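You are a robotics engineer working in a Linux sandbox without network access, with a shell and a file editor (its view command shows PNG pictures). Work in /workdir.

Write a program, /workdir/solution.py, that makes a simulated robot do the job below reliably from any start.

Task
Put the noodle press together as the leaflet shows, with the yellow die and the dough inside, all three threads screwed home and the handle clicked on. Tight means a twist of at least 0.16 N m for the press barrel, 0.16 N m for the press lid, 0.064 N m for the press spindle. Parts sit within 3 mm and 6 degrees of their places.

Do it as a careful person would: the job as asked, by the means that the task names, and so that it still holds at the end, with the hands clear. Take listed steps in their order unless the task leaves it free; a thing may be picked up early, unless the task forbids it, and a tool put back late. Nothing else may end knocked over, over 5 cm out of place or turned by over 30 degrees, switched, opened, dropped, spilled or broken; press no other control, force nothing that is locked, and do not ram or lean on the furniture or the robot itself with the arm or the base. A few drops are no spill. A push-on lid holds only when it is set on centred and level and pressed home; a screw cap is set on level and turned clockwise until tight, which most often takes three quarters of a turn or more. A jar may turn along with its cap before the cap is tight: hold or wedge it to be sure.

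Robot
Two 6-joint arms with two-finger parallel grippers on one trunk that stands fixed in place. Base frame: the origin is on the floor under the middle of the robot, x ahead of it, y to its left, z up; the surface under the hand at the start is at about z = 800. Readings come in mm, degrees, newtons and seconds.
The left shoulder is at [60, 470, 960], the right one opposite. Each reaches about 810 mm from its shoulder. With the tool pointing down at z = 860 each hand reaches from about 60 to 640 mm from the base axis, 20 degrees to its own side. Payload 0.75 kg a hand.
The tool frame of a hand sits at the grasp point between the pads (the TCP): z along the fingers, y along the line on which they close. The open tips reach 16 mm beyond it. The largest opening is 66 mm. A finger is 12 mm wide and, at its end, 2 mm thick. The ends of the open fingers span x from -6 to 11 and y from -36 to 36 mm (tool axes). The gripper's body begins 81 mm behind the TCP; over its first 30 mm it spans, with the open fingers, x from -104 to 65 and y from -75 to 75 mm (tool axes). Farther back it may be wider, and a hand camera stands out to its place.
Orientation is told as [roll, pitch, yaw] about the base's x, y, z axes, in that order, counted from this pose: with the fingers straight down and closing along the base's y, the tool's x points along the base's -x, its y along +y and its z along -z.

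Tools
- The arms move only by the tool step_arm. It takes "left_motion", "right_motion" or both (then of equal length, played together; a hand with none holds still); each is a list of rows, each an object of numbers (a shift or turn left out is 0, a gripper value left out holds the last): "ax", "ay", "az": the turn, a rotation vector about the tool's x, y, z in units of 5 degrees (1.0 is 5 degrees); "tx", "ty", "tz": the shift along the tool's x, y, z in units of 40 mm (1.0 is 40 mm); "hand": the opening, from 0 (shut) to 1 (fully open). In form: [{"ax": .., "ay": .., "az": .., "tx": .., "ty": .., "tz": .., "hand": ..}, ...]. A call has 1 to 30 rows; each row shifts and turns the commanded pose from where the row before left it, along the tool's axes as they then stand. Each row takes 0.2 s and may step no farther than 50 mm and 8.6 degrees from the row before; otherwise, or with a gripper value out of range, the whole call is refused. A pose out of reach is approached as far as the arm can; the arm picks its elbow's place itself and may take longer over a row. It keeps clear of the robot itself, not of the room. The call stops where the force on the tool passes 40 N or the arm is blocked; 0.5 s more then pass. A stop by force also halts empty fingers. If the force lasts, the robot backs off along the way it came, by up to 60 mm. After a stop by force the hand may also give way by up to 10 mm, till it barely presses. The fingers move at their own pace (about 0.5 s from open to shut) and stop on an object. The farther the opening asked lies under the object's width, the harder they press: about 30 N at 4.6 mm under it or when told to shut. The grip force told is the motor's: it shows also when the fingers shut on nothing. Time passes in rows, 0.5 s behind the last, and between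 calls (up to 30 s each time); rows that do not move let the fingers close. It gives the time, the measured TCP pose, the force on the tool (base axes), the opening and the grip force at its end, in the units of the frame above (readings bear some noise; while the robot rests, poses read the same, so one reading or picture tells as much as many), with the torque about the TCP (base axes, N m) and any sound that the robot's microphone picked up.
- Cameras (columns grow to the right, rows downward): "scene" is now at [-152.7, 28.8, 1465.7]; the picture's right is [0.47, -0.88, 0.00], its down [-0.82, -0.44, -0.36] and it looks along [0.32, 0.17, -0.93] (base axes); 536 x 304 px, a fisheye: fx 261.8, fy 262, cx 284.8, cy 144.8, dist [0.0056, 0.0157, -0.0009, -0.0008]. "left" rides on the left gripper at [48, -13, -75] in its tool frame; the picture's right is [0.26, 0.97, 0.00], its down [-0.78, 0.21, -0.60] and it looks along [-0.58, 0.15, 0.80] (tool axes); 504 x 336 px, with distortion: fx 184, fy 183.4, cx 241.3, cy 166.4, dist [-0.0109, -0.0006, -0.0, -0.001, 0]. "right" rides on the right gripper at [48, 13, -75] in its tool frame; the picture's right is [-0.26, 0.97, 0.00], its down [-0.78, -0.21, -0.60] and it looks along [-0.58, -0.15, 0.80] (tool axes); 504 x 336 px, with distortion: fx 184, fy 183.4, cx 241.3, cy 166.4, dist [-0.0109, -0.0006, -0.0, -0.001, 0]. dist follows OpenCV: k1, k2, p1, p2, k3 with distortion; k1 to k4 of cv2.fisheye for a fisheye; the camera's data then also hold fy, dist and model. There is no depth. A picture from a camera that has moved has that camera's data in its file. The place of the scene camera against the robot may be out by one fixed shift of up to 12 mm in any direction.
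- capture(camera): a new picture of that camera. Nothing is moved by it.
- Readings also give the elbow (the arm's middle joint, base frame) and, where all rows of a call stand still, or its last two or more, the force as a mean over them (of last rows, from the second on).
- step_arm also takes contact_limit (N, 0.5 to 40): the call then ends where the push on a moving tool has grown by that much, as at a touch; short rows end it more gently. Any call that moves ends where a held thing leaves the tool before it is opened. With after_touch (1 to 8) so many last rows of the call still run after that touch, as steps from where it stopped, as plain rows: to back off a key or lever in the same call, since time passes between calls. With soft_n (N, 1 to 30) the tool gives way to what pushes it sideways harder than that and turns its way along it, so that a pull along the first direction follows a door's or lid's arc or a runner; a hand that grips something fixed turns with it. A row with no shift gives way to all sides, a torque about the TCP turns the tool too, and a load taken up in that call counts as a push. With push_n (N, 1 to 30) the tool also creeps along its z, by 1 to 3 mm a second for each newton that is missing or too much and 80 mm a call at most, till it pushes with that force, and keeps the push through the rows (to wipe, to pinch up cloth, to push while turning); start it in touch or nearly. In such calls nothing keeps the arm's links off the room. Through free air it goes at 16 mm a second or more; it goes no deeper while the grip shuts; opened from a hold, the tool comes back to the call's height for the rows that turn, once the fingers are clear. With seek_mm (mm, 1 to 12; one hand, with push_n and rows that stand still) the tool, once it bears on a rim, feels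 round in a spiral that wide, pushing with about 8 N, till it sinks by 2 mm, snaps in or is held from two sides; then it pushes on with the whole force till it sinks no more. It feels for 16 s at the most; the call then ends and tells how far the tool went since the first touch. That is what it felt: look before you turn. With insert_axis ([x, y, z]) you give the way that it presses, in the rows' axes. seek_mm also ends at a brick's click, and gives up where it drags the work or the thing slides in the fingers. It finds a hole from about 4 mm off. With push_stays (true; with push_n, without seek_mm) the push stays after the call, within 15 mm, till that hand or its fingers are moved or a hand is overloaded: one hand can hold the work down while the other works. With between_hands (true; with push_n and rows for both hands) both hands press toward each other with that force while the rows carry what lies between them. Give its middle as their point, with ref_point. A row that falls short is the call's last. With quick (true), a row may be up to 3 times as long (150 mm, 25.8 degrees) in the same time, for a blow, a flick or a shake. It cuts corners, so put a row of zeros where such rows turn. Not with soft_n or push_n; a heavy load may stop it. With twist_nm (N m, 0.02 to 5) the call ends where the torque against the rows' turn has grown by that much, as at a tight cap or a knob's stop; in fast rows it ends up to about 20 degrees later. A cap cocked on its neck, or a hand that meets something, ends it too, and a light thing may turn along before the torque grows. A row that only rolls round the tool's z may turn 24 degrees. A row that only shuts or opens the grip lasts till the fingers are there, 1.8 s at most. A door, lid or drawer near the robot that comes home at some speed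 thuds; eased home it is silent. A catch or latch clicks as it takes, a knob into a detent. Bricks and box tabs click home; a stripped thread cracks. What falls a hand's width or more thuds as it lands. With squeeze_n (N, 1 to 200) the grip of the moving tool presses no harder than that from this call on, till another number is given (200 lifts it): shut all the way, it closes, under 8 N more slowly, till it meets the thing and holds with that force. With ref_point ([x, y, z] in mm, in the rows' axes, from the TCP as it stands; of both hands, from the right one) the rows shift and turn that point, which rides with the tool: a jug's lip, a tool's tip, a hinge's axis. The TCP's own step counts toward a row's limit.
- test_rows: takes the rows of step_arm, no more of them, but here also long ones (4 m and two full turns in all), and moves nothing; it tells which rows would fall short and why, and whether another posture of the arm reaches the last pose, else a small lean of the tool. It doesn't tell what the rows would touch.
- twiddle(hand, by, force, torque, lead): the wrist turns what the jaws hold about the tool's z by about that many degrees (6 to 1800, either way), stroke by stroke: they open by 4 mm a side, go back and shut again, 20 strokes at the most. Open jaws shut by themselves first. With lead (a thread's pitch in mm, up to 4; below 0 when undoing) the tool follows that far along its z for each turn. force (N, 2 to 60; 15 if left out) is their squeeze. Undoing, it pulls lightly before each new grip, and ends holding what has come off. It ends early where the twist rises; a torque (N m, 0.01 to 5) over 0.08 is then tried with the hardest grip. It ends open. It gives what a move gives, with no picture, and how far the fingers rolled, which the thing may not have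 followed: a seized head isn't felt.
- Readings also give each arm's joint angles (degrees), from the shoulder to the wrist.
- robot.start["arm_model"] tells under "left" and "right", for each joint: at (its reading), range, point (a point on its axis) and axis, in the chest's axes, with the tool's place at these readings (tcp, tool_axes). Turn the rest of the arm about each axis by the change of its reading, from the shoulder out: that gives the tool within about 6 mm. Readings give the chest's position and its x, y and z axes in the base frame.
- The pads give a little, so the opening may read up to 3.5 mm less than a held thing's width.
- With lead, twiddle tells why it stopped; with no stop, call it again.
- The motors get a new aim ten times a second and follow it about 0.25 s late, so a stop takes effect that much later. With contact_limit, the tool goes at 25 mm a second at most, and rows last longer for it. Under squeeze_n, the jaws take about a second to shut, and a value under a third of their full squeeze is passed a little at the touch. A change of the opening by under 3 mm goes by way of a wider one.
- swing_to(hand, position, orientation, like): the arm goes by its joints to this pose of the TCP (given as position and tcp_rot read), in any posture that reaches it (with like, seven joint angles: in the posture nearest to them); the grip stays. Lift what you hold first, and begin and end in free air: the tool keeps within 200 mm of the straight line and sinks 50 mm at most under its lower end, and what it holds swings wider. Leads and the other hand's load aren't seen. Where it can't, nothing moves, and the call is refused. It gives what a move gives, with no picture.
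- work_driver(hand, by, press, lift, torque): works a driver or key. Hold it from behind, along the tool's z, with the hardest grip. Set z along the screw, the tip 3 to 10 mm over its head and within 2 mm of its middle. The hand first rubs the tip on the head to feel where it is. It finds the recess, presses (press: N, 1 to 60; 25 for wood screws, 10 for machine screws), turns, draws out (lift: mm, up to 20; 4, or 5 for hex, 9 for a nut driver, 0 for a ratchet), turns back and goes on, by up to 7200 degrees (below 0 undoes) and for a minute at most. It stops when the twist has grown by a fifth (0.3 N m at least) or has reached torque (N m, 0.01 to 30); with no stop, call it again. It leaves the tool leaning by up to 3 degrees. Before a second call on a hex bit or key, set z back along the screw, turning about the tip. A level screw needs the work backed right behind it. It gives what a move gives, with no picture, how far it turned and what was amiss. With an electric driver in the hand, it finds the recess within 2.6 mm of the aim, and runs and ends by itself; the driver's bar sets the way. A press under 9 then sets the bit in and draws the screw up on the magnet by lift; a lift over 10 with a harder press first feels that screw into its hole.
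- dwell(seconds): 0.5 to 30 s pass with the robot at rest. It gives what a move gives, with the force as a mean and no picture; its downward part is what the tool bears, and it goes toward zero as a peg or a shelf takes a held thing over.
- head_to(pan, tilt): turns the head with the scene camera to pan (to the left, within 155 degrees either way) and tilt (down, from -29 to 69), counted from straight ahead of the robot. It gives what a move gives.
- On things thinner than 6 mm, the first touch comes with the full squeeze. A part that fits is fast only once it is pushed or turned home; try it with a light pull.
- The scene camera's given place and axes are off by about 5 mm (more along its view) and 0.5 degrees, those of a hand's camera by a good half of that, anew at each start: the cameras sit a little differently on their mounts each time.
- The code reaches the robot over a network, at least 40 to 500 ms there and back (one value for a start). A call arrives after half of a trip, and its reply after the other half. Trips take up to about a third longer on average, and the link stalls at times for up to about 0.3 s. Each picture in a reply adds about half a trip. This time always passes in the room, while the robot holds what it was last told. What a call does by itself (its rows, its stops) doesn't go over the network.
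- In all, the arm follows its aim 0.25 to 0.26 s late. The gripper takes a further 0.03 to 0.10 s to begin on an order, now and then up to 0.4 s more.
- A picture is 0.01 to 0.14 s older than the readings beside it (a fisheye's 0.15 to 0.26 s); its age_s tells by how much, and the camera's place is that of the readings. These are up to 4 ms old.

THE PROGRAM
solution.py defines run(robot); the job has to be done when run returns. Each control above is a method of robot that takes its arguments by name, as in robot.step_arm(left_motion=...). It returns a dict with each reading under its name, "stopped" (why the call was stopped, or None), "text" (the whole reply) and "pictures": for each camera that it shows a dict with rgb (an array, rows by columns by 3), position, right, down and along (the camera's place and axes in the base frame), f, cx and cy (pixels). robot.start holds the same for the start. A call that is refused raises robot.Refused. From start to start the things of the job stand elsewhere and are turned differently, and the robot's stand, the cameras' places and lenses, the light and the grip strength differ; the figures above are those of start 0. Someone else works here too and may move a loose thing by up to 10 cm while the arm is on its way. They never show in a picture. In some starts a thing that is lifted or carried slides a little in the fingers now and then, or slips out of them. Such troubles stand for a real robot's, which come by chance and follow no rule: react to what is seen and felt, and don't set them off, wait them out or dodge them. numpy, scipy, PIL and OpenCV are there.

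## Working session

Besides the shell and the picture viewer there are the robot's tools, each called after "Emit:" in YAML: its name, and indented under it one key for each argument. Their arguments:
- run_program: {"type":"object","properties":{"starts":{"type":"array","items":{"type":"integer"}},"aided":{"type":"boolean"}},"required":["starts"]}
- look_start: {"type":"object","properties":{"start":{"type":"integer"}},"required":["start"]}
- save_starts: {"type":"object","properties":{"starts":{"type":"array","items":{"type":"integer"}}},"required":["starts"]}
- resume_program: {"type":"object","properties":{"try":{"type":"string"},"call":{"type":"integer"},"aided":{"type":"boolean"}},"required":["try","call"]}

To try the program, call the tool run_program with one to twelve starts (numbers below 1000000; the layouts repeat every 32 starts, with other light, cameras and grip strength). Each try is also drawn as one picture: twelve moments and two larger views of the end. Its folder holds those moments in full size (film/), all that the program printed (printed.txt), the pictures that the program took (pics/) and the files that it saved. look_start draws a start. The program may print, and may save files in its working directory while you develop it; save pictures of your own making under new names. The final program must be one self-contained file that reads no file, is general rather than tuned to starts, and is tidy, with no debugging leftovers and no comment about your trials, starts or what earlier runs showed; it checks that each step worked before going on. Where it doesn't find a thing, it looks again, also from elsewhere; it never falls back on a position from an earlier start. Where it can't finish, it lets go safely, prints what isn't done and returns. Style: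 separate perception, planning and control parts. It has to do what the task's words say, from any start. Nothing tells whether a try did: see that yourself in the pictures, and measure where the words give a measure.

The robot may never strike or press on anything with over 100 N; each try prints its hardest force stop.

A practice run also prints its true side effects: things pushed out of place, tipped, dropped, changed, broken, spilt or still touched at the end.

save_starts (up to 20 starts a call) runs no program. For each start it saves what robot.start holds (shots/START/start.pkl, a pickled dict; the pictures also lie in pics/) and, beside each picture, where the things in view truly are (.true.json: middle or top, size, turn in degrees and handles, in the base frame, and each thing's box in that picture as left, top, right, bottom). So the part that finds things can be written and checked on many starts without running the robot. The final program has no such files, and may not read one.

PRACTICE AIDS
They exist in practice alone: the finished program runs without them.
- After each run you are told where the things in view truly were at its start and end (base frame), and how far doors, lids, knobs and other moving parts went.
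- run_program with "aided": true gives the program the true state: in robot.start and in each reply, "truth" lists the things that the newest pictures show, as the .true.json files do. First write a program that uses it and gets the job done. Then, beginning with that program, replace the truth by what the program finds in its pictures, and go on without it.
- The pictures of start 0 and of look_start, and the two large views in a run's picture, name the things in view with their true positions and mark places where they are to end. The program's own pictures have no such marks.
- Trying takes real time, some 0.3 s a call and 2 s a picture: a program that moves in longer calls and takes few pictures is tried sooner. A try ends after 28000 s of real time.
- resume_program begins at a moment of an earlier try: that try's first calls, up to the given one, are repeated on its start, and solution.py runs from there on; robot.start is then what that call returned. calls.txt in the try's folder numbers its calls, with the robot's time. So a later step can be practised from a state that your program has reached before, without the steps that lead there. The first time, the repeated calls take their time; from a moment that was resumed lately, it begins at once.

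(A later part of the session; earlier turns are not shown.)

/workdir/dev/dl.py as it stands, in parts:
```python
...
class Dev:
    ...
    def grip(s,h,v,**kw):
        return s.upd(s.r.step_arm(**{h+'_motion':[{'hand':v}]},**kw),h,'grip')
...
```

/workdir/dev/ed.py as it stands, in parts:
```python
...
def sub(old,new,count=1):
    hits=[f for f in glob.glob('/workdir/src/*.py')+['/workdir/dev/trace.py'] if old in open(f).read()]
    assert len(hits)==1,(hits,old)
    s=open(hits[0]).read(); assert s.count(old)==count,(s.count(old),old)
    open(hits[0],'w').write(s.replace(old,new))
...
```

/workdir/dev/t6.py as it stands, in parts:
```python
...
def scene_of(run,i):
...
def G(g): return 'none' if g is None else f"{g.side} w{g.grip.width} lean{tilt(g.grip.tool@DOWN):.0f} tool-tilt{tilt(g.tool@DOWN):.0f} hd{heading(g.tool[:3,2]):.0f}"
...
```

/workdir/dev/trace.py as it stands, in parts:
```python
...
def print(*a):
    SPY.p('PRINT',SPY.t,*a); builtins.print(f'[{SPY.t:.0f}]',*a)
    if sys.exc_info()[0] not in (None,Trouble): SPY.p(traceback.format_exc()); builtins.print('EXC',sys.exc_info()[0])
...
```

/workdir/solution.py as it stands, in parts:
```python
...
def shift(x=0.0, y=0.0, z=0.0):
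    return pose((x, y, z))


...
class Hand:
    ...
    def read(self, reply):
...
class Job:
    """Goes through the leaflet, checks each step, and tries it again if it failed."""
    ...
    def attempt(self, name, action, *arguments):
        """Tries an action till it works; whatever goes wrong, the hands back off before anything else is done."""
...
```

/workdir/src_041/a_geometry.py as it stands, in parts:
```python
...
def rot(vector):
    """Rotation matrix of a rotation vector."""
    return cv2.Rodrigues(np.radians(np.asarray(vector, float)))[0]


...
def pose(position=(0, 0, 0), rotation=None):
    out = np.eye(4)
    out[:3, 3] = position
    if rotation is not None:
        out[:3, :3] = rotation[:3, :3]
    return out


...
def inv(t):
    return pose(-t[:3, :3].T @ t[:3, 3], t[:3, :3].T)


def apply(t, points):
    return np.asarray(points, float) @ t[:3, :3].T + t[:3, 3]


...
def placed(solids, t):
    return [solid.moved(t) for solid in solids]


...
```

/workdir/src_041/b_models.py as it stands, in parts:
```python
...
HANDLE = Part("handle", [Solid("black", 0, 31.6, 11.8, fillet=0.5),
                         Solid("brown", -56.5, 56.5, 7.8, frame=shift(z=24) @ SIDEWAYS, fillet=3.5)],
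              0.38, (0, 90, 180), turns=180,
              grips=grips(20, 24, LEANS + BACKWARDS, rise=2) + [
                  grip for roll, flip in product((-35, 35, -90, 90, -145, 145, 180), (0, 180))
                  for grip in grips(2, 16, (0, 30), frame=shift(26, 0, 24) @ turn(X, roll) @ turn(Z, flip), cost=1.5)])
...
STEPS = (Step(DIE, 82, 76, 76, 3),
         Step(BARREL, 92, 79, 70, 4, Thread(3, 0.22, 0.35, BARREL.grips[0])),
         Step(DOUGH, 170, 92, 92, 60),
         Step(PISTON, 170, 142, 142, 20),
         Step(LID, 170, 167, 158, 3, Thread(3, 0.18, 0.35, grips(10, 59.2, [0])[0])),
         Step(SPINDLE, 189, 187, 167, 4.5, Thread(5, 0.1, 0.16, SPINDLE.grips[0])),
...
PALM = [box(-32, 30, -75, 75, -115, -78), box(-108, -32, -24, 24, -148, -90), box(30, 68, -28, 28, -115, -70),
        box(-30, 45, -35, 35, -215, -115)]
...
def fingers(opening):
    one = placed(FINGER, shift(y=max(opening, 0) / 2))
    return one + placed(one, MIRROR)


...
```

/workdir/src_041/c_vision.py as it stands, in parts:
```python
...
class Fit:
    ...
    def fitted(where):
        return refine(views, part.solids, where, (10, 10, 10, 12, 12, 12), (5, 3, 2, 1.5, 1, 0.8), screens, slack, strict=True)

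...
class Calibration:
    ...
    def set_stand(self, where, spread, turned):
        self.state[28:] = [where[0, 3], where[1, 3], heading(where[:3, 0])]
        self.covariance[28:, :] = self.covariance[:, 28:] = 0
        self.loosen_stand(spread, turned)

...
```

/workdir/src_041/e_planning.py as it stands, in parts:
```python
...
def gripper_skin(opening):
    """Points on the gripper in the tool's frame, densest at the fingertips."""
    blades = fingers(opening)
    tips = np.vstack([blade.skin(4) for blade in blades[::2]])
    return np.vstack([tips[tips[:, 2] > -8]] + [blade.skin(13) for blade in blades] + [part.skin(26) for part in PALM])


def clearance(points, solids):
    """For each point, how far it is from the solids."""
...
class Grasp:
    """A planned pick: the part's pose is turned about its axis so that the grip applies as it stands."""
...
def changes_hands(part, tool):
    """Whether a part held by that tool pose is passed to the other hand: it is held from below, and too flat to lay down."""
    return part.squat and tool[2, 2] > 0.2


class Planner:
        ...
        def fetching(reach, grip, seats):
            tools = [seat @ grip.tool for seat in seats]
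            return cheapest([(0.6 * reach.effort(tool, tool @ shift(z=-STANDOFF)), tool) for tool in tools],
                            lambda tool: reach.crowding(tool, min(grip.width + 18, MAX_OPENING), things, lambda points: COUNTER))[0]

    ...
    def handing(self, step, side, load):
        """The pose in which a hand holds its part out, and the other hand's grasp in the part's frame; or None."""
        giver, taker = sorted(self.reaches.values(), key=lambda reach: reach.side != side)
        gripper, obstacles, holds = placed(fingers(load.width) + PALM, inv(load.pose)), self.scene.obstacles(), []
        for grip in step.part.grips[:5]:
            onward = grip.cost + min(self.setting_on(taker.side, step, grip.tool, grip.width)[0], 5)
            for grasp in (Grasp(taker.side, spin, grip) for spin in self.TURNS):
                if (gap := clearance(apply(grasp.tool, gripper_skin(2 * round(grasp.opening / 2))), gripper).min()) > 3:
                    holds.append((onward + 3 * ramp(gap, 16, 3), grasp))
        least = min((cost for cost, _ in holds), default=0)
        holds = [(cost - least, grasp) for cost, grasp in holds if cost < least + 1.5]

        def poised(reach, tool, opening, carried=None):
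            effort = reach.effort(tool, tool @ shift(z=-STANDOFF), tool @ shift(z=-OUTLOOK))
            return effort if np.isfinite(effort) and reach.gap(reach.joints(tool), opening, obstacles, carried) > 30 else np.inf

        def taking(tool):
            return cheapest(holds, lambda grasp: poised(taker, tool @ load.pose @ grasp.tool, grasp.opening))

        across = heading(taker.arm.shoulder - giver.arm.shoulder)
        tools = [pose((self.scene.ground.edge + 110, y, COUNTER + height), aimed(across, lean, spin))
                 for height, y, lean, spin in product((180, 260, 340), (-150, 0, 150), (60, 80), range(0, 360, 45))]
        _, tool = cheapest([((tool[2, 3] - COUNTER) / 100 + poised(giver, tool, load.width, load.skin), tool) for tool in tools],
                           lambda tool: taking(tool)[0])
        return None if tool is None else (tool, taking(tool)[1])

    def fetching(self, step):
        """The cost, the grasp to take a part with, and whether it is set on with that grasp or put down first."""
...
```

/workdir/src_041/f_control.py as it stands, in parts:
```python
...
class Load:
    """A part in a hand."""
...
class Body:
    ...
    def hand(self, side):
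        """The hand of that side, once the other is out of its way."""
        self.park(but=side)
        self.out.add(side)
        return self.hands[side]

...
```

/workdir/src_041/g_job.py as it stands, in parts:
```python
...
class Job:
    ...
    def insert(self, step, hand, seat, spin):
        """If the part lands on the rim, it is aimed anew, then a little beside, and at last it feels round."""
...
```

```bash
cd /workdir && grep -n "def handing" -A 42 src/e_planning.py | tail -28; grep -n "squat" src/*.py | cut -c1-170; grep -n "^LEANS\|^BACKWARDS" src/*.py; grep -n "^def levelled" -A 10 src/*.py | cut -c1-170; python3 - <<'E'
import sys
sys.path.insert(0,'/workdir/dev')
from ed import *
sub('''    """Whether a part held by that tool pose is passed to the other hand: it is held from below, and too flat to lay down."""
    return part.squat and tool[2, 2] > 0.2
''','''    """Whether a part held by that tool pose is passed to the other hand.

    That is so for a flat part that is held from below, and for the handle if it was taken up lying on its side.
    """
    return part.squat and tool[2, 2] > 0.2 or part is HANDLE and abs(tool[2, 1]) > 0.8
''')
sub('''            for grasp in (Grasp(taker.side, spin, grip) for spin in self.TURNS):''','''            for grasp in (Grasp(taker.side, spin, grip) for spin in self.TURNS[::12 if step.part is HANDLE else 1]):''')
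E
python3 dev/build.py; cd dev; cat > t44.py <<'E'
from t6 import *
sc,pl,S=scene_of('036_start156',-1); w=pickle.load(open('w43.pkl','rb'))
sc.calibration.set_stand(pose((334,72,800),rot(Z*2)),1,1); sc.fitted.pop(HANDLE,None); sc.places[HANDLE]=w
t=time.process_time(); step=STEPS[-1]; print('squat',HANDLE.squat)
c,g,d=pl.fetching(step); print(c,G(g),d,time.process_time()-t,g.grip.tool.round(2))
del sc.places[HANDLE]
load=Load(HANDLE,inv(g.grip.tool),g.grip.width,w)
p=pl.handing(step,g.side,load); print(time.process_time()-t)
if p:
    tool,gr=p; print(tool.round(2),G(gr),gr.where.round(2),(tool@load.pose).round(2),(tool@load.pose@gr.tool).round(2))
    print(clearance(apply(gr.tool,gripper_skin(42)),placed(fingers(16)+PALM,g.grip.tool)).min())
E
timeout 100 python3 t44.py
```

```text
408-
409-        def taking(tool):
410-            return cheapest(holds, lambda grasp: poised(taker, tool @ load.pose @ grasp.tool, grasp.opening))
411-
412-        across = heading(taker.arm.shoulder - giver.arm.shoulder)
413-        tools = [pose((self.scene.ground.edge + 110, y, COUNTER + height), aimed(across, lean, spin))
414-                 for height, y, lean, spin in product((180, 260, 340), (-150, 0, 150), (60, 80), range(0, 360, 45))]
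415-        _, tool = cheapest([((tool[2, 3] - COUNTER) / 100 + poised(giver, tool, load.width, load.skin), tool) for tool in tools],
416-                           lambda tool: taking(tool)[0])
417-        return None if tool is None else (tool, taking(tool)[1])
418-
419-    def fetching(self, step):
420-        """The cost, the grasp to take a part with, and whether it is set on with that grasp or put down first."""
421-        cost, grasp = self.direct(step)
422-        if cost > 3.5:
423-            roundabout, detour = self.relay(step)
424-            if roundabout + 1 < cost:
425-                return roundabout + 1, detour, False
426-        return cost, grasp, True
427-
428-    def resting_place(self, side, load):
429-        """Where to put a held part down; failing a better place, where it was picked up."""
430-        _, drawback = self.onward(STEP_OF[load.part])
431-        _, where = self.putting_down(side, load.part, inv(load.pose), load.width, self.rests(load.part), drawback)
432-        return load.origin if where is None else where
433-
434-    def turning(self, part, plain):
435-        """The grasp for turning a part on the press from above, with the wrist wound back, or None.
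src/b_models.py:57:    def squat(self):
src/e_planning.py:213:    return part.squat and tool[2, 2] > 0.2
src/e_planning.py:381:            cost = abs(angle) / 12 if abs(angle) < tipping - 8 else 4 * part.squat if abs(angle) == 90 else 9
src/b_models.py:92:LEANS = (0, 15, 30, 40, 50, 60, -15, -30, -45)
src/b_models.py:94:BACKWARDS = (110, 125, 140, -115, -135)
src/d_scene.py:19:def levelled(part, where):
src/d_scene.py-20-    """A pose made truly upright if it is nearly so."""
src/d_scene.py-21-    return about(apply(where, Z * 0.8 * part.height), swing(where[:3, 2], Z)) @ where if tilt(where) < 5.5 else where
src/d_scene.py-22-
src/d_scene.py-23-
src/d_scene.py-24-def settled(part, where):
src/d_scene.py-25-    """A fitted pose made level, and upright for the parts whose ends look much alike."""
src/d_scene.py-26-    return levelled(part, part.upended(where) if part in (BARREL, DOUGH) and tilt(where) > 110 else where)
src/d_scene.py-27-
src/d_scene.py-28-
src/d_scene.py-29-def refit_held(view, part, tool, held, screens):
2783 lines
squat False
8.340007024452987 right w16 lean90 tool-tilt10 hd173 False 3.6991582579999998 [[  1.  -0.   0.  25.]
 [ -0.  -0.   1. -13.]
 [ -0.  -1.  -0.  24.]
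 [  0.   0.   0.   1.]]
5.338214699
[[   1.      0.      0.    358.  ]
 [   0.     -0.5     0.87 -150.  ]
 [   0.     -0.87   -0.5   980.  ]
 [   0.      0.      0.      1.  ]] left w24 lean15 tool-tilt15 hd0 [[1. 0. 0. 0.]
 [0. 1. 0. 0.]
 [0. 0. 1. 0.]
 [0. 0. 0. 1.]] [[   1.      0.     -0.    333.  ]
 [   0.      0.87    0.5  -150.74]
 [   0.     -0.5     0.87  952.72]
 [   0.      0.      0.      1.  ]] [[  -0.97    0.      0.26  331.29]
 [  -0.13    0.87   -0.48 -134.97]
 [  -0.22   -0.5    -0.84  980.04]
 [   0.      0.      0.      1.  ]]
5.892072785193269
```

```bash
cd /workdir && cat dev/build.py; tail -30 dev/trace.py | cut -c1-200; sed -n 466,477p runs/043_start1052/calls.txt | tr '\n' ';'
```

```text
"""build.py [final]: writes solution.py; without 'final' the tracing tail is added"""
import glob,sys
s=''.join(open(f).read() for f in sorted(glob.glob('/workdir/src/*.py')))
if 'final' not in sys.argv: s+='\n\n'+open('/workdir/dev/trace.py').read()
open('/workdir/solution.py','w').write(s); print(len(s.splitlines()),'lines')
wrapm(Planner,'direct',lambda r,*a:f"{r[0]:.2f} {G(r[1])}")
wrapm(Planner,'relay',lambda r,*a:f"{r[0]:.2f} {G(r[1])}")
wrapm(Planner,'resting_place',lambda r,p,s,l:PS(l.part,r))
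wrapm(Planner,'turning',lambda r,*a:None if r and tilt(r.tool@DOWN)<1 else G(r))
wrapm(Planner,'dragging',lambda r,s,g,sd,gn:None if s.site_cost(s.scene.stand[:3,3])<1 and r is None else f"now {s.site_cost(s.scene.stand[:3,3]):.2f} "+('stay' if r is None else f"by {r[1]} {s.site_c
wrapm(Planner,'lowest_level',lambda r,*a:f"{r}")
wrapm(Hand,'bears',lambda r,h,w:f'{r} z{h.tool[2,3]:.1f}',before=None)
wrapm(Hand,'approach',lambda r,h,goal,*a:f"{r} {offset(goal,h.tool)}")
wrapm(Job,'lower',lambda r,j,h,w,free,end,*a:f"{r:.1f} (to {end:.0f}) miss{(h.tool@h.load.pose-w)[:2,3]} touch{(j.calibration.tool(h.side,h.touch)@PINCH)[:3,3]}")
wrapm(Job,'sight',lambda r,j,h,*a,**k:('' if r.score else 'UNSEEN ')+f"rel{(inv(r.pose)@h.tool@h.load.pose)[:3,3]} t{tilt(inv(r.pose)@h.tool@h.load.pose):.1f}" if h.load else None if r.score else 'UNS
wrapm(Scene,'track',lambda r,s,part,v,w:"LOST" if r is None else (keep('track',part.solids,r,v),f"{part.name} d{(r-w)[:3,3]} {TR(part)}")[1])
wrapm(Planner,'handing',lambda r,*a:'none' if r is None else f"at {r[0][:3,3]} z{r[0][:3,2]} x{r[0][:3,0]} {G(r[1])}")
for n_ in ('carry_out','set_on','screw','click','hand_over'): wrapm(Job,n_,before=lambda j,step,*a:f"{step.part.name} t={SPY.t} cpu={time.process_time():.0f}")
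for n_ in ('put_down','recover','release'): wrapm(Job,n_,before=lambda *a:'')
_init=Job.__init__
def _init2(j,robot): _init(j,robot); SPY.job=j
Job.__init__=_init2
_run=run
def run(robot):
    global SPY
    SPY=Spy(robot)
    try: _run(SPY)
    except Enough: builtins.print('cut short')
    except Exception: SPY.p(traceback.format_exc()); raise
    finally:
        SPY.p('END t',SPY.t,'cpu',time.process_time())
        for s in SPY.shots: s['fits']=[(n,[dict(so.__dict__) for so in sol],w) for n,sol,w in s['fits']]
        pickle.dump(SPY.shots,open('shots.pkl','wb'))
        if SPY.job:
            c=SPY.job.calibration; pickle.dump(dict(state=c.state,cov=c.covariance,mounts=c.mounts,truth=SPY.truth,start={k:v for k,v in robot.start.items() if k!='pictures'},ground=SPY.job.scene.grou
466 950.1 s capture;467 951.5 s step_arm;468 952.4 s step_arm;469 954.1 s step_arm;470 955.6 s step_arm;471 956.5 s step_arm;472 957.6 s step_arm;473 959.8 s step_arm;474 959.9 s capture;475 961.2 s dwell;476 962.5 s step_arm;477 963.8 s step_arm;
```

```bash
cd /workdir && cat > dev/tail44.py <<'E'

PARTS = (HANDLE,)
_w = Job.work
def _work(j):
    for s in STEPS[:-1]:
        j.scene.fitted[s.part] = shift(z=s.home)
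        if s.thread: j.scene.fast.append(s.part)
        j.done.append(s)
    if j.attempt("survey", j.body.survey):
        if j.attempt("handle", j.carry_out, STEPS[-1]): j.done.append(STEPS[-1])
    j.attempt("clearing the hands", j.let_go)
Job.work = _work
Job.ATTEMPTS = 4
E
python3 dev/build.py && cat dev/tail44.py >> solution.py && python3 -c "import ast;ast.parse(open('solution.py').read())"; grep -n "Enough" dev/trace.py | cut -c1-200
```

```text
2783 lines
6:class Enough(BaseException): pass
16:            if s.t>2600: raise Enough()
96:    except Enough: builtins.print('cut short')
```

Emit:
resume_program:
  try: "043_start1052"
  call: 477
  aided: true

```text
start 1052: the program ran to its end; ended at 1257 s after 128 calls; force stops 0; side effects: none; picture: runs/044_start1052/film.png
truly, at the start (base frame, mm): noodle press stand middle [382.0, 68.0, 841.0], turned 0.0 degrees; yellow noodle die middle [376.0, 197.0, 814.0], turned 68.0 degrees; dough log middle [380.0, 296.0, 835.0], turned 165.0 degrees; press piston middle [252.0, 293.0, 817.0], turned 46.0 degrees; press barrel middle [326.0, -151.0, 860.0], turned 90.0 degrees; press lid middle [445.0, -283.0, 821.0], turned 17.0 degrees; press spindle middle [278.0, -327.0, 846.0], turned -37.0 degrees; press handle middle [440.0, -172.0, 826.0], turned 20.0 degrees; white draining board middle [353.0, -155.0, 820.0], turned -90.0 degrees; blue noodle die middle [317.0, 253.0, 818.0], turned -96.0 degrees; white draining board middle [370.0, 323.0, 805.0], turned -96.0 degrees; green noodle die middle [334.0, 402.0, 818.0], turned -96.0 degrees; large folded baking paper sheet middle [582.0, 25.0, 800.0], its own corners [[503.0, -155.0, 800.0], [503.0, -155.0, 800.0], [502.0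, 205.0, 800.0], [502.0, 205.0, 800.0]], 52% lying open
truly, at the end (base frame, mm): noodle press stand middle [334.0, 72.0, 841.0], turned 2.0 degrees; press barrel middle [334.0, 72.0, 920.0], turned 29.0 degrees; press lid middle [334.0, 72.0, 974.0], turned 84.0 degrees; press spindle middle [334.0, 72.0, 1013.0], turned 152.0 degrees; press handle middle [334.0, 72.0, 1061.0], turned -178.0 degrees; green noodle die middle [334.0, 402.0, 818.0], turned -96.0 degrees; white draining board middle [370.0, 323.0, 805.0], turned -96.0 degrees; blue noodle die middle [317.0, 253.0, 818.0], turned -96.0 degrees; noodle press leaflet middle [590.0, 435.0, 933.0], turned -90.0 degrees
truly, parts that move: kitchen scale tare button slides from 0 (shut) to 2 (open) mm: -0 at the start, -0 to -0 on the way, -0 at the end; kettle switch turns from 0 (shut) to 14 (open) degrees: 0 at the start, 0 to 0 on the way, 0 at the end; kettle lid turns from 0 (shut) to 82 (open) degrees: -0 at the start, -0 to -0 on the way, -0 at the end; top drawer slides from 0 (shut) to 595 (open) mm: 0 at the start, 0 to 0 on the way, 0 at the end; left wide cupboard door turns from 0 (shut) to 108 (open) degrees: 0 at the start, 0 to 0 on the way, 0 at the end; second drawer slides from 0 (shut) to 595 (open) mm: 0 at the start, 0 to 0 on the way, 0 at the end
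[1173] handle: the fingers met something on the way to it
[1257] The press is put together.
```

```bash
cd /workdir && python3 dev/build.py final && diff final_041.py solution.py; cp solution.py final_045.py; sed -n '/> carry_out/,$p' runs/044_start1052/log.txt | grep -v "find_press\|capture" | cut -c1-170 | head -75
```

```text
2678 lines
1507,1508c1507,1511
<     """Whether a part held by that tool pose is passed to the other hand: it is held from below, and too flat to lay down."""
<     return part.squat and tool[2, 2] > 0.2
---
>     """Whether a part held by that tool pose is passed to the other hand.
> 
>     That is so for a flat part that is held from below, and for the handle if it was taken up lying on its side.
>     """
>     return part.squat and tool[2, 2] > 0.2 or part is HANDLE and abs(tool[2, 1]) > 0.8
1694c1697
<             for grasp in (Grasp(taker.side, spin, grip) for spin in self.TURNS):
---
>             for grasp in (Grasp(taker.side, spin, grip) for spin in self.TURNS[::12 if step.part is HANDLE else 1]):
> carry_out handle t=1085.9 cpu=37
  #50 1102.1 step {'left_mo': 13} [260.9, 469.7, 1128.6] [0.3, 1.4, 3.1] F [0.2, -0.3, -1.6] T [0.01, -0.09, 0.0] o 43.7 0.1  
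  #51 1106.1 step {'right_m': 12} [445.7, -253.7, 941.2] [0.7, -13.3, 68.8] F [-2.0, -1.1, 0.4] T [-0.07, 0.11, 0.0] o 66.0 0.1  
  #53 1112.3 step {'right_m': 20} [416.1, -157.4, 882.9] [31.0, 35.2, -162.1] F [-1.4, -2.3, 0.3] T [0.13, 0.02, 0.02] o 66.0 0.0  
examine handle r60 s0.69 [ 468.8 -196.1  818.5] t97 T[ 462 -196  816] t96 y22 z-5 cpu2.4
direct inf none cpu0.5
relay 7.83 right w16 lean90 tool-tilt11 hd158 cpu6.7
  #55 1123.3 step {'right_m': 1} [417.5, -156.3, 883.6] [31.1, 35.5, -161.8] F [-0.2, 0.3, 0.7] T [-0.06, 0.03, -0.08] o 34.0 0.0  
route 3 
  #56 1130.6 step {'right_m': 30} [441.6, -216.4, 912.1] [2.8, 7.8, 46.0] F [-4.8, -1.7, 0.5] T [0.05, -0.14, 0.02] o 34.0 0.1  
  #57 1133.1 step {'right_m': 9} [449.1, -217.8, 874.4] [8.3, 9.2, 26.5] F [-0.2, 0.7, 1.2] T [-0.11, 0.06, 0.02] o 34.0 0.0  
refine pick n1 s0.80 sh0.87 d[-0.1  0.9 -0.1  0.6 -0.1 -0.8] 
refine pick n3 s0.73 sh1.00 d[-0.1  0.2  0.  -0.4  0.   0.7] 
  #59 1134.7 step {'right_m': 2} [448.4, -214.9, 858.6] [7.8, 8.6, 26.6] F [0.8, 0.0, 1.6] T [0.0, 0.16, 0.0] o 34.0 0.1  
  #60 1135.6 step {'right_m': 1} [447.3, -215.3, 856.4] [7.9, 8.6, 26.6] F [-0.9, 0.5, 2.7] T [-0.08, 0.09, 0.04] o 34.0 0.0  
  #61 1137.4 step {'right_m': 6, 'contact': 6} [444.1, -212.9, 840.7] [7.9, 8.6, 26.6] F [0.0, 0.5, 2.0] T [-0.1, 0.05, 0.04] o 34.0 0.0  
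  #62 1138.8 step {'right_m': 3, 'contact': 6} [444.1, -213.1, 835.1] [8.1, 8.8, 26.7] F [-0.6, -0.8, 1.5] T [0.0, -0.02, -0.01] o 34.0 0.1  
  #63 1139.8 step {'right_m': 2, 'contact': 6} [443.4, -214.3, 828.6] [8.0, 8.7, 26.5] F [0.7, 0.4, 4.0] T [-0.09, 0.08, 0.04] o 34.0 0.1  
approach True [-0.1 -1.   2.2 -0.   0.   0. ] 
  #64 1140.9 step {'right_m': 1} [443.6, -214.6, 828.5] [8.1, 8.7, 26.5] F [0.5, 1.4, 2.1] T [-0.05, 0.03, 0.02] o 14.5 32.5  
  #65 1142.6 step {'right_m': 5} [443.3, -214.2, 876.1] [8.1, 9.2, 26.5] F [1.5, 1.0, -1.9] T [0.07, -0.09, -0.03] o 14.5 33.0  
refit_held handle s0.73 sh0.69 d[-1.3 -1.9 -0.3 -0.2 -0.3 -0. ] [ 468.4 -196.3  866.1] t97 T[ 462 -196  864] t96 y23 z42 
> hand_over handle t=1142.6 cpu=50
handing at [ 358. -150.  980.] z[ 0.   0.9 -0.5] x[1. 0. 0.] left w24 lean15 tool-tilt15 hd0 cpu2.0
  #67 1152.0 step {'right_m': 30} [360.2, -147.8, 948.5] [-34.1, 37.2, -123.5] F [3.4, 2.0, -1.6] T [-0.04, 0.06, 0.08] o 14.5 33.7  
  #68 1155.3 step {'right_m': 13} [351.8, -148.7, 978.7] [-60.4, 3.7, -176.4] F [3.6, 0.9, -0.9] T [0.0, 0.03, 0.12] o 14.5 33.3  
refit_held handle s0.68 sh0.71 d[-0.  -0.5  0.1 -0.9  0.2 -0.6] [ 332.3 -147.1  969.2] t31 T[ 325 -145  965] t29 y-179 z145 
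  #70 1161.0 step {'left_mo': 21} [296.3, -80.8, 1065.1] [-29.6, -12.6, 9.4] F [-2.0, 5.6, -2.1] T [0.1, 0.05, -0.01] o 43.7 0.0  
refine pick n1 s0.69 sh1.00 d[-0.8  3.3 -5.2  1.4 -0.1  1.3] 
  #72 1162.7 step {'left_mo': 1} [296.4, -81.0, 1065.4] [-29.7, -12.6, 9.5] F [-2.6, 2.9, -1.3] T [0.06, 0.03, 0.01] o 41.9 0.1  
  #73 1164.8 step {'left_mo': 6} [314.0, -110.3, 1012.8] [-29.3, -12.5, 10.9] F [-2.5, 5.3, -0.8] T [0.05, 0.06, -0.05] o 41.9 0.1  
refine pick n1 s0.64 sh0.95 d[-1.   0.1  1.5  0.9  1.  -0. ] 
refine pick n2 s0.66 sh1.00 d[ 0.  -0.  -0.   0.  -0.1 -0. ] 
  #75 1166.4 step {'left_mo': 2} [315.9, -119.3, 1005.9] [-27.9, -12.1, 9.9] F [-1.5, 6.3, -2.0] T [-0.04, -0.06, 0.04] o 41.9 0.0  
  #76 1167.2 step {'left_mo': 1} [319.0, -124.6, 998.0] [-28.0, -11.8, 10.0] F [-2.4, 7.6, -2.4] T [-0.05, -0.04, -0.01] o 41.9 0.1  
  #77 1169.5 step {'left_mo': 5, 'contact': 6} [325.8, -129.5, 985.4] [-28.0, -12.2, 10.1] F [-1.1, 0.4, -0.8] T [-0.13, 0.0, 0.01] o 41.9 0.1 stopped in row 5 (left hand
  #78 1170.9 step {'left_mo': 3, 'contact': 6} [325.9, -130.6, 983.2] [-28.0, -12.1, 10.2] F [1.6, -3.5, 0.9] T [-0.1, 0.02, -0.03] o 41.9 0.1 stopped in row 3 (left hand
  #79 1172.0 step {'left_mo': 2} [325.1, -131.6, 983.3] [-28.1, -12.2, 10.3] F [-2.0, 3.6, 0.1] T [0.09, 0.08, 0.0] o 41.9 0.0  
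  #80 1172.9 step {'left_mo': 1} [325.1, -131.7, 983.1] [-28.1, -12.2, 10.3] F [0.9, -2.6, 1.4] T [0.09, 0.09, 0.01] o 41.9 0.1  
bears True z984.8 
approach False [-1.4 -0.6 -7.   0.  -0.3 -0. ] 
PRINT 1172.9 handle: the fingers met something on the way to it
> recover 
  #81 1174.0 dwel {'seconds': 0.5} [325.0, -131.6, 982.9] [-28.1, -12.2, 10.3] F [1.3, -3.2, 1.6] T [0.09, 0.03, 0.02] o 41.9 0.1  
  #82 1175.3 step {'left_mo': 3} [318.5, -114.6, 1003.9] [-27.5, -12.0, 10.2] F [3.6, -8.6, 1.3] T [-0.11, -0.08, -0.01] o 41.9 0.2  
  #83 1176.8 step {'left_mo': 1} [318.4, -114.7, 1004.0] [-27.5, -12.0, 10.2] F [0.1, 1.2, 0.3] T [-0.01, 0.0, -0.01] o 65.8 0.1  
  #84 1178.3 step {'right_m': 4} [352.8, -148.2, 1005.6] [-60.1, 3.3, -176.0] F [0.5, 0.1, -2.4] T [0.02, 0.0, -0.12] o 14.5 33.0  
> carry_out handle t=1178.3 cpu=54
route 3 cpu0.5
  #85 1184.6 step {'left_mo': 25} [259.5, 471.6, 1127.4] [-1.1, 1.7, 2.8] F [1.8, 0.7, 1.6] T [0.0, -0.12, 0.02] o 65.8 0.2  
> hand_over handle t=1184.6 cpu=54
handing at [ 358. -150.  980.] z[ 0.   0.9 -0.5] x[1. 0. 0.] left w24 lean15 tool-tilt15 hd0 cpu1.9
  #86 1188.1 step {'right_m': 4} [351.8, -148.1, 976.9] [-60.3, 2.3, -176.9] F [0.2, -0.6, 1.8] T [0.0, 0.04, 0.12] o 14.5 33.0  
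refit_held handle s0.70 sh0.70 d[-0.2 -0.   0.2 -0.1  0.4  0.1] [ 332.3 -146.2  968.2] t31 T[ 325 -145  964] t29 y-180 z143 
  #88 1193.7 step {'left_mo': 21} [303.7, -76.9, 1063.7] [-29.3, -11.0, 8.6] F [-1.6, 4.7, -0.8] T [0.14, 0.07, -0.01] o 65.8 0.1  
refine pick n1 s0.71 sh1.00 d[-1.3  3.9 -6.   1.4  0.1  1.3] 
  #90 1195.2 step {'left_mo': 1} [304.5, -77.3, 1064.5] [-29.5, -11.0, 9.0] F [-2.9, 5.2, -2.7] T [-0.04, 0.03, -0.01] o 41.9 0.1  
  #91 1197.3 step {'left_mo': 6} [316.2, -110.2, 1009.2] [-28.8, -10.5, 10.1] F [-2.3, 5.7, -1.9] T [0.11, 0.07, -0.02] o 41.9 0.0  
refine pick n1 s0.65 sh0.94 d[-0.3  0.6  0.5  0.7  0.4  0.2] 
refine pick n2 s0.67 sh1.00 d[ 0.1 -0.  -0.1 -0.  -0.1 -0.1] 
  #93 1199.0 step {'left_mo': 2} [317.1, -118.3, 1000.2] [-28.2, -10.0, 9.8] F [-3.0, 7.6, -1.7] T [-0.1, -0.07, 0.02] o 41.9 0.1  
  #94 1199.9 step {'left_mo': 1} [318.7, -122.8, 996.9] [-28.9, -10.3, 9.6] F [-1.2, 3.6, -0.4] T [0.11, 0.07, 0.02] o 41.9 0.2  
  #95 1201.8 step {'left_mo': 6, 'contact': 6} [324.1, -127.7, 978.9] [-28.0, -10.2, 9.5] F [-2.8, 6.4, -1.5] T [0.1, 0.01, 0.01] o 41.9 0.0  
  #96 1202.8 step {'left_mo': 2, 'contact': 6} [325.4, -134.8, 976.3] [-28.4, -10.3, 10.1] F [-3.4, 8.7, -1.8] T [-0.14, -0.02, -0.02] o 41.6 0.0  
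  #97 1204.2 step {'left_mo': 2, 'contact': 6} [324.7, -134.4, 977.3] [-28.3, -10.2, 9.9] F [-2.1, 6.9, -2.3] T [-0.09, -0.01, -0.04] o 41.9 0.1 stopped in row 2 (left ha
  #98 1205.0 step {'left_mo': 1} [324.7, -134.8, 970.5] [-28.2, -10.2, 9.9] F [2.1, -6.2, 1.5] T [0.09, 0.02, -0.01] o 41.9 0.1  
bears False z972.3 
approach True [ 1.9  0.3  2.7 -0.2  0.  -0.2] 
  #99 1206.1 step {'left_mo': 1} [324.5, -134.8, 970.4] [-28.3, -10.1, 9.8] F [3.2, -6.7, 1.8] T [0.2, -0.01, 0.01] o 23.0 33.2  
> release 
  #100 1207.2 step {'right_m': 1} [351.7, -148.9, 974.4] [-60.0, 2.0, -177.0] F [-0.7, 0.0, 0.4] T [0.0, 0.01, -0.01] o 21.4 0.1  
  #101 1208.7 step {'right_m': 4} [351.9, -186.4, 1001.0] [-60.5, 2.5, -176.9] F [3.2, 2.4, -1.4] T [0.04, -0.02, -0.11] o 21.4 0.1  
  #102 1215.9 step {'right_m': 30} [296.5, -400.9, 1092.1] [12.9, 8.9, -21.7] F [0.7, 0.3, -1.7] T [0.05, -0.1, -0.04] o 21.4 0.1  
  #103 1217.8 step {'right_m': 6} [264.1, -467.2, 1127.6] [1.2, 1.7, 4.4] F [-0.4, -0.1, -2.1] T [0.0, -0.14, 0.01] o 21.4 0.1  
refit_held handle s0.67 sh0.86 d[-0.1  0.4 -0.3  0.8  0.6 -0.9] [ 332.4 -144.4  961.1] t28 T[ 326 -144  962] t29 y180 z141 
```

Emit:
run_program:
  starts: [1056,1059,1066,1072,1077,1082,1084]

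```text
start 1056: the program ran to its end; ended at 1332 s after 590 calls; force stops 0; side effects: none; picture: runs/045_start1056/film.png
truly, at the start (base frame, mm): noodle press stand middle [346.0, 167.0, 841.0], turned -85.0 degrees; yellow noodle die middle [230.0, 424.0, 818.0], turned -53.0 degrees; dough log middle [345.0, 279.0, 821.0], turned 4.0 degrees; press piston middle [508.0, 213.0, 812.0], turned 88.0 degrees; press barrel middle [520.0, -5.0, 826.0], turned 91.0 degrees; press lid middle [230.0, 20.0, 824.0], turned -58.0 degrees; press spindle middle [232.0, 177.0, 846.0], turned -171.0 degrees; press handle middle [256.0, -151.0, 826.0], turned 32.0 degrees; blue noodle die middle [269.0, 348.0, 818.0], turned -88.0 degrees; white draining board middle [311.0, 424.0, 805.0], turned -88.0 degrees; green noodle die middle [263.0, 497.0, 818.0], turned -88.0 degrees; carton flap middle [702.0, -490.0, 824.0], turned to 0.0 degrees (shut 0.0, open 170.0); full tissue pack middle [661.0, -296.0, 836.0]; noodle press leaflet middle [533.0, 526.0, 933.0], turned -92.0 degrees; large folded baking paper sheet middle [531.0, 124.0, 800.0], its own corners [[449.0, -55.0, 800.0], [449.0, -55.0, 800.0], [453.0, 305.0, 800.0], [453.0, 305.0, 800.0]], 51% lying open; food bag carton middle [780.0, -439.0, 826.0], turned -147.0 degrees
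truly, at the end (base frame, mm): noodle press stand middle [345.0, 167.0, 841.0], turned -86.0 degrees; press barrel middle [345.0, 167.0, 920.0], turned 130.0 degrees; press lid middle [345.0, 167.0, 974.0], turned 80.0 degrees; press spindle middle [345.0, 167.0, 1013.0], turned -82.0 degrees; press handle middle [345.0, 167.0, 1061.0], turned 95.0 degrees; green noodle die middle [263.0, 497.0, 818.0], turned -88.0 degrees; white draining board middle [311.0, 424.0, 805.0], turned -88.0 degrees; blue noodle die middle [260.0, 347.0, 818.0], turned -89.0 degrees; noodle press leaflet middle [533.0, 526.0, 933.0], turned -92.0 degrees
truly, parts that move: carton flap turns from 0 (shut) to 170 (open) degrees: 0 at the start, 0 to 0 on the way, 0 at the end; kitchen scale tare button slides from 0 (shut) to 2 (open) mm: -0 at the start, -0 to -0 on the way, -0 at the end; kettle switch turns from 0 (shut) to 14 (open) degrees: 0 at the start, 0 to 0 on the way, 0 at the end; kettle lid turns from 0 (shut) to 82 (open) degrees: -0 at the start, -0 to -0 on the way, -0 at the end
The press is put together.

start 1059: the program ran to its end; ended at 886 s after 459 calls; force stops 0; side effects: none; picture: runs/045_start1059/film.png
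truly, at the start (base frame, mm): noodle press stand middle [343.0, 161.0, 841.0], turned -99.0 degrees; yellow noodle die middle [233.0, 456.0, 818.0], turned 126.0 degrees; dough log middle [372.0, 347.0, 835.0], turned -60.0 degrees; press piston middle [216.0, 225.0, 812.0], turned -168.0 degrees; press barrel middle [406.0, -36.0, 860.0], turned -33.0 degrees; press lid middle [297.0, -210.0, 825.0], turned 40.0 degrees; press spindle middle [498.0, 187.0, 846.0], turned -5.0 degrees; press handle middle [215.0, 37.0, 816.0], turned 104.0 degrees; noodle press leaflet middle [540.0, 535.0, 933.0], turned -90.0 degrees; blue noodle die middle [266.0, 382.0, 818.0], turned -88.0 degrees; white draining board middle [308.0, 459.0, 805.0], turned -88.0 degrees; green noodle die middle [260.0, 532.0, 818.0], turned -88.0 degrees; carton flap middle [702.0, -490.0, 824.0], turned to 0.0 degrees (shut 0.0, open 170.0); full tissue pack middle [661.0, -296.0, 836.0]; kettle lid middle [751.0, 385.0, 1015.0], turned to -0.0 degrees (shut 0.0, open 82.0); kettle switch middle [653.0, 333.0, 838.0], turned to 0.0 degrees (shut 0.0, open 14.0)
truly, at the end (base frame, mm): noodle press stand middle [344.0, 161.0, 841.0], turned -99.0 degrees; press barrel middle [344.0, 161.0, 920.0], turned -12.0 degrees; press lid middle [344.0, 161.0, 974.0], turned -15.0 degrees; press spindle middle [344.0, 161.0, 1013.0], turned -32.0 degrees; press handle middle [344.0, 161.0, 1061.0], turned 81.0 degrees; green noodle die middle [260.0, 532.0, 818.0], turned -88.0 degrees; blue noodle die middle [266.0, 382.0, 818.0], turned -88.0 degrees; white draining board middle [308.0, 459.0, 805.0], turned -88.0 degrees; noodle press leaflet middle [540.0, 535.0, 933.0], turned -90.0 degrees
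truly, parts that move: carton flap turns from 0 (shut) to 170 (open) degrees: 0 at the start, 0 to 0 on the way, 0 at the end; kettle lid turns from 0 (shut) to 82 (open) degrees: -0 at the start, -0 to -0 on the way, -0 at the end; kettle switch turns from 0 (shut) to 14 (open) degrees: 0 at the start, 0 to 0 on the way, 0 at the end; kitchen scale tare button slides from 0 (shut) to 2 (open) mm: -0 at the start, -0 to -0 on the way, -0 at the end
The press is put together.

start 1066: the program ran to its end; ended at 1087 s after 511 calls; force stops 0; side effects: none; picture: runs/045_start1066/film.png
truly, at the start (base frame, mm): noodle press stand middle [354.0, 114.0, 841.0], turned 6.0 degrees; yellow noodle die middle [376.0, 432.0, 818.0], turned -60.0 degrees; dough log middle [348.0, 547.0, 820.0], turned -7.0 degrees; press piston middle [218.0, 104.0, 812.0], turned 167.0 degrees; press barrel middle [371.0, -284.0, 850.0], turned 115.0 degrees; press lid middle [439.0, -31.0, 821.0], turned -101.0 degrees; press spindle middle [366.0, -89.0, 856.0], turned -155.0 degrees; press handle middle [251.0, -210.0, 826.0], turned 137.0 degrees; white draining board middle [318.0, -121.0, 820.0], turned -91.0 degrees; blue noodle die middle [267.0, 304.0, 818.0], turned -91.0 degrees; large folded baking paper sheet middle [532.0, 75.0, 800.0], its own corners [[453.0, -105.0, 800.0], [453.0, -105.0, 800.0], [452.0, 255.0, 800.0], [452.0, 255.0, 800.0]], 52% lying open; white draining board middle [313.0, 379.0, 805.0], turned -91.0 degrees; green noodle die middle [269.0, 454.0, 818.0], turned -91.0 degrees; unwrapped baking paper roll middle [665.0, -165.0, 825.0], turned 0.0 degrees; kitchen scale tare button middle [677.0, -59.0, 819.0], slid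 to -0.0 (shut 0.0, open 2.0); noodle press leaflet middle [540.0, 485.0, 933.0], turned -90.0 degrees
truly, at the end (base frame, mm): noodle press stand middle [353.0, 114.0, 841.0], turned 7.0 degrees; press barrel middle [353.0, 114.0, 920.0], turned 24.0 degrees; press lid middle [353.0, 114.0, 974.0], turned -126.0 degrees; press spindle middle [353.0, 114.0, 1013.0], turned -177.0 degrees; press handle middle [353.0, 114.0, 1061.0], turned -173.0 degrees; green noodle die middle [269.0, 454.0, 818.0], turned -91.0 degrees; white draining board middle [313.0, 379.0, 805.0], turned -91.0 degrees; blue noodle die middle [267.0, 304.0, 818.0], turned -91.0 degrees; noodle press leaflet middle [540.0, 485.0, 933.0], turned -90.0 degrees
truly, parts that move: kitchen scale tare button slides from 0 (shut) to 2 (open) mm: -0 at the start, -0 to -0 on the way, -0 at the end; kettle switch turns from 0 (shut) to 14 (open) degrees: 0 at the start, 0 to 0 on the way, 0 at the end; kettle lid turns from 0 (shut) to 82 (open) degrees: -0 at the start, -0 to -0 on the way, -0 at the end; carton flap turns from 0 (shut) to 170 (open) degrees: 0 at the start, 0 to 0 on the way, 0 at the end
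The press is put together.

start 1072: the program ran to its end; ended at 1237 s after 584 calls; force stops 0; side effects: none; picture: runs/045_start1072/film.png
truly, at the start (base frame, mm): noodle press stand middle [361.0, 156.0, 841.0], turned -82.0 degrees; yellow noodle die middle [218.0, 306.0, 813.0], turned -88.0 degrees; dough log middle [384.0, 273.0, 829.0], turned 171.0 degrees; press piston middle [338.0, 412.0, 822.0], turned -79.0 degrees; press barrel middle [360.0, -160.0, 860.0], turned 131.0 degrees; press lid middle [270.0, -135.0, 825.0], turned -28.0 degrees; press spindle middle [232.0, 123.0, 846.0], turned -146.0 degrees; press handle middle [466.0, -212.0, 816.0], turned 80.0 degrees; white draining board middle [321.0, -84.0, 820.0], turned -90.0 degrees; blue noodle die middle [280.0, 340.0, 818.0], turned -90.0 degrees; white draining board middle [325.0, 415.0, 805.0], turned -90.0 degrees; green noodle die middle [280.0, 490.0, 818.0], turned -90.0 degrees; noodle press leaflet middle [540.0, 535.0, 933.0], turned -90.0 degrees; kettle switch middle [653.0, 333.0, 838.0], turned to 0.0 degrees (shut 0.0, open 14.0); large folded baking paper sheet middle [532.0, 125.0, 800.0], its own corners [[453.0, -55.0, 800.0], [453.0, -55.0, 800.0], [452.0, 305.0, 800.0], [452.0, 305.0, 800.0]], 52% lying open; kettle lid middle [751.0, 385.0, 1015.0], turned to -0.0 degrees (shut 0.0, open 82.0)
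truly, at the end (base frame, mm): noodle press stand middle [360.0, 156.0, 841.0], turned -83.0 degrees; press barrel middle [360.0, 156.0, 920.0], turned 169.0 degrees; press lid middle [360.0, 156.0, 974.0], turned 135.0 degrees; press spindle middle [360.0, 156.0, 1013.0], turned -129.0 degrees; press handle middle [360.0, 156.0, 1061.0], turned 98.0 degrees; green noodle die middle [280.0, 490.0, 818.0], turned -90.0 degrees; white draining board middle [325.0, 415.0, 805.0], turned -90.0 degrees; blue noodle die middle [280.0, 340.0, 818.0], turned -90.0 degrees; noodle press leaflet middle [540.0, 535.0, 933.0], turned -90.0 degrees
truly, parts that move: kettle switch turns from 0 (shut) to 14 (open) degrees: 0 at the start, 0 to 0 on the way, 0 at the end; kettle lid turns from 0 (shut) to 82 (open) degrees: -0 at the start, -0 to -0 on the way, -0 at the end; kitchen scale tare button slides from 0 (shut) to 2 (open) mm: -0 at the start, -0 to -0 on the way, -0 at the end; carton flap turns from 0 (shut) to 170 (open) degrees: 0 at the start, 0 to 0 on the way, 0 at the end
dough: the arm was stopped on its way
The press is put together.

start 1077: the program ran to its end; ended at 1180 s after 570 calls; force stops 0; side effects: none; picture: runs/045_start1077/film.png
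truly, at the start (base frame, mm): noodle press stand middle [312.0, 109.0, 841.0], turned -83.0 degrees; yellow noodle die middle [387.0, 409.0, 818.0], turned -68.0 degrees; dough log middle [382.0, 547.0, 820.0], turned -176.0 degrees; press piston middle [214.0, 267.0, 817.0], turned -129.0 degrees; press barrel middle [490.0, 84.0, 850.0], turned -169.0 degrees; press lid middle [382.0, -61.0, 825.0], turned 108.0 degrees; press spindle middle [216.0, -193.0, 846.0], turned 143.0 degrees; press handle middle [360.0, -292.0, 816.0], turned 152.0 degrees; white draining board middle [335.0, -123.0, 820.0], turned -91.0 degrees; blue noodle die middle [281.0, 302.0, 818.0], turned -86.0 degrees; white draining board middle [322.0, 380.0, 805.0], turned -86.0 degrees; green noodle die middle [272.0, 452.0, 818.0], turned -86.0 degrees; large folded baking paper sheet middle [532.0, 75.0, 800.0], its own corners [[453.0, -105.0, 800.0], [453.0, -105.0, 800.0], [452.0, 255.0, 800.0], [452.0, 255.0, 800.0]], 52% lying open; noodle press leaflet middle [540.0, 485.0, 933.0], turned -90.0 degrees; kettle switch middle [653.0, 283.0, 838.0], turned to 0.0 degrees (shut 0.0, open 14.0); kettle lid middle [751.0, 335.0, 1015.0], turned to -0.0 degrees (shut 0.0, open 82.0)
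truly, at the end (base frame, mm): noodle press stand middle [312.0, 109.0, 841.0], turned -83.0 degrees; press barrel middle [312.0, 109.0, 920.0], turned 179.0 degrees; press lid middle [312.0, 109.0, 974.0], turned 106.0 degrees; press spindle middle [312.0, 109.0, 1013.0], turned 109.0 degrees; press handle middle [312.0, 109.0, 1061.0], turned -82.0 degrees; green noodle die middle [272.0, 452.0, 818.0], turned -86.0 degrees; white draining board middle [322.0, 380.0, 805.0], turned -86.0 degrees; blue noodle die middle [281.0, 302.0, 818.0], turned -86.0 degrees; noodle press leaflet middle [540.0, 485.0, 933.0], turned -90.0 degrees
truly, parts that move: kettle switch turns from 0 (shut) to 14 (open) degrees: 0 at the start, 0 to 0 on the way, 0 at the end; kettle lid turns from 0 (shut) to 82 (open) degrees: -0 at the start, -0 to -0 on the way, -0 at the end; kitchen scale tare button slides from 0 (shut) to 2 (open) mm: -0 at the start, -0 to -0 on the way, -0 at the end; carton flap turns from 0 (shut) to 170 (open) degrees: 0 at the start, 0 to 0 on the way, 0 at the end
The press is put together.

start 1082: the program ran to its end; ended at 1190 s after 566 calls; force stops 0; side effects: none; picture: runs/045_start1082/film.png
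truly, at the start (base frame, mm): noodle press stand middle [335.0, 120.0, 841.0], turned -90.0 degrees; yellow noodle die middle [237.0, 358.0, 818.0], turned 151.0 degrees; dough log middle [216.0, 146.0, 825.0], turned -152.0 degrees; press piston middle [473.0, 98.0, 812.0], turned 111.0 degrees; press barrel middle [508.0, 223.0, 850.0], turned -166.0 degrees; press lid middle [263.0, -49.0, 823.0], turned -136.0 degrees; press spindle middle [566.0, 121.0, 811.0], turned -23.0 degrees; press handle middle [252.0, -205.0, 826.0], turned -96.0 degrees; white draining board middle [341.0, -159.0, 820.0], turned -97.0 degrees; blue noodle die middle [280.0, 290.0, 818.0], turned -90.0 degrees; large folded baking paper sheet middle [533.0, 75.0, 800.0], its own corners [[454.0, -105.0, 800.0], [454.0, -105.0, 800.0], [452.0, 255.0, 800.0], [452.0, 255.0, 800.0]], 52% lying open; white draining board middle [325.0, 365.0, 805.0], turned -90.0 degrees; green noodle die middle [280.0, 440.0, 818.0], turned -90.0 degrees
truly, at the end (base frame, mm): noodle press stand middle [335.0, 120.0, 841.0], turned -90.0 degrees; press barrel middle [335.0, 120.0, 920.0], turned 128.0 degrees; press lid middle [335.0, 120.0, 974.0], turned -140.0 degrees; press spindle middle [335.0, 120.0, 1013.0], turned -90.0 degrees; press handle middle [335.0, 120.0, 1061.0], turned -90.0 degrees; green noodle die middle [280.0, 440.0, 818.0], turned -90.0 degrees; white draining board middle [325.0, 365.0, 805.0], turned -90.0 degrees; blue noodle die middle [280.0, 290.0, 818.0], turned -90.0 degrees; noodle press leaflet middle [533.0, 503.0, 933.0], turned -90.0 degrees
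truly, parts that move: kitchen scale tare button slides from 0 (shut) to 2 (open) mm: -0 at the start, -0 to -0 on the way, -0 at the end; kettle switch turns from 0 (shut) to 14 (open) degrees: 0 at the start, 0 to 0 on the way, 0 at the end; kettle lid turns from 0 (shut) to 82 (open) degrees: -0 at the start, -0 to -0 on the way, -0 at the end
barrel: it slipped out of the fingers
barrel: the arm was stopped on its way
The press is put together.

start 1084: the program ran to its end; ended at 1327 s after 592 calls; force stops 0; side effects: none; picture: runs/045_start1084/film.png
truly, at the start (base frame, mm): noodle press stand middle [382.0, 68.0, 841.0], turned 0.0 degrees; yellow noodle die middle [376.0, 197.0, 814.0], turned 68.0 degrees; dough log middle [380.0, 296.0, 835.0], turned 165.0 degrees; press piston middle [252.0, 293.0, 817.0], turned 46.0 degrees; press barrel middle [326.0, -150.0, 860.0], turned 90.0 degrees; press lid middle [446.0, -283.0, 821.0], turned 17.0 degrees; press spindle middle [278.0, -327.0, 846.0], turned -37.0 degrees; press handle middle [440.0, -171.0, 826.0], turned 20.0 degrees; white draining board middle [353.0, -154.0, 820.0], turned -90.0 degrees; blue noodle die middle [317.0, 253.0, 818.0], turned -96.0 degrees; white draining board middle [370.0, 323.0, 805.0], turned -96.0 degrees; green noodle die middle [334.0, 402.0, 818.0], turned -96.0 degrees; large folded baking paper sheet middle [582.0, 25.0, 800.0], its own corners [[503.0, -155.0, 800.0], [503.0, -155.0, 800.0], [502.0, 205.0, 800.0], [502.0, 205.0, 800.0]], 52% lying open
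truly, at the end (base frame, mm): noodle press stand middle [335.0, 73.0, 841.0], turned 2.0 degrees; press barrel middle [335.0, 73.0, 920.0], turned 34.0 degrees; press lid middle [335.0, 73.0, 974.0], turned 85.0 degrees; press spindle middle [335.0, 73.0, 1013.0], turned -175.0 degrees; press handle middle [335.0, 73.0, 1061.0], turned -39.0 degrees; green noodle die middle [334.0, 402.0, 818.0], turned -96.0 degrees; white draining board middle [370.0, 323.0, 805.0], turned -96.0 degrees; blue noodle die middle [317.0, 253.0, 818.0], turned -96.0 degrees; noodle press leaflet middle [590.0, 435.0, 933.0], turned -90.0 degrees
truly, parts that move: kettle switch turns from 0 (shut) to 14 (open) degrees: 0 at the start, 0 to 0 on the way, 0 at the end; kitchen scale tare button slides from 0 (shut) to 2 (open) mm: -0 at the start, -0 to -0 on the way, -0 at the end; kettle lid turns from 0 (shut) to 82 (open) degrees: -0 at the start, -0 to -0 on the way, -0 at the end; top drawer slides from 0 (shut) to 595 (open) mm: 0 at the start, 0 to 0 on the way, 0 at the end; left wide cupboard door turns from 0 (shut) to 108 (open) degrees: 0 at the start, 0 to 0 on the way, 0 at the end; second drawer slides from 0 (shut) to 595 (open) mm: 0 at the start, 0 to 0 on the way, 0 at the end
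handle: the arm was stopped on its way
handle: it does not go on
The press is put together.
```

```bash
cd /workdir && md5sum solution.py final_045.py runs/045_start1084/solution.py && grep -c "SPY\|pickle\|truth\|open(" solution.py; timeout 40 python3 - <<'E'
import glob,cv2,numpy as np,os
def cell(im,label):
    im=cv2.resize(im,(336,224),interpolation=cv2.INTER_AREA); im=(255*(im/255.)**.75).astype(np.uint8)
    cv2.putText(im,label,(4,16),0,.5,(0,255,255),1); return im
ims=[cell(cv2.imread(sorted(glob.glob(d+'/film/*.png'))[-1])[60:310,130:505],d[-4:]+' end') for d in sorted(glob.glob('runs/045_start*'))]
ims.append(0*ims[0])
for s in (1072,1082,1084):
    d=f'runs/045_start{s}'; L=[l.split() for l in open(d+'/calls.txt')]; fs=sorted(glob.glob(d+'/pics/*.png'))
    ds=[int(l[0]) for i,l in enumerate(L) if l[3]=='dwell' and i>0 and L[i-1][3]!='head_to']; print(s,ds)
    c=ds[1] if s==1082 else ds[0]
    k=sum(1 for l in L if l[3]=='capture' and int(l[0])<c)+3
    ims+=[cell(cv2.imread(f),f'{s} '+os.path.basename(f)[:-4]) for f in fs[k-2:k+2]]
cv2.imwrite('dev/m.png',np.vstack([np.hstack(ims[i:i+4]) for i in range(0,len(ims),4)]))
E
```

```text
4dda2d8d39db9fa59cfeac9d5523d66a  solution.py
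4dda2d8d39db9fa59cfeac9d5523d66a  final_045.py
4dda2d8d39db9fa59cfeac9d5523d66a  runs/045_start1084/solution.py
0
1072 [189]
1082 [92, 112]
1084 [468, 546]
```

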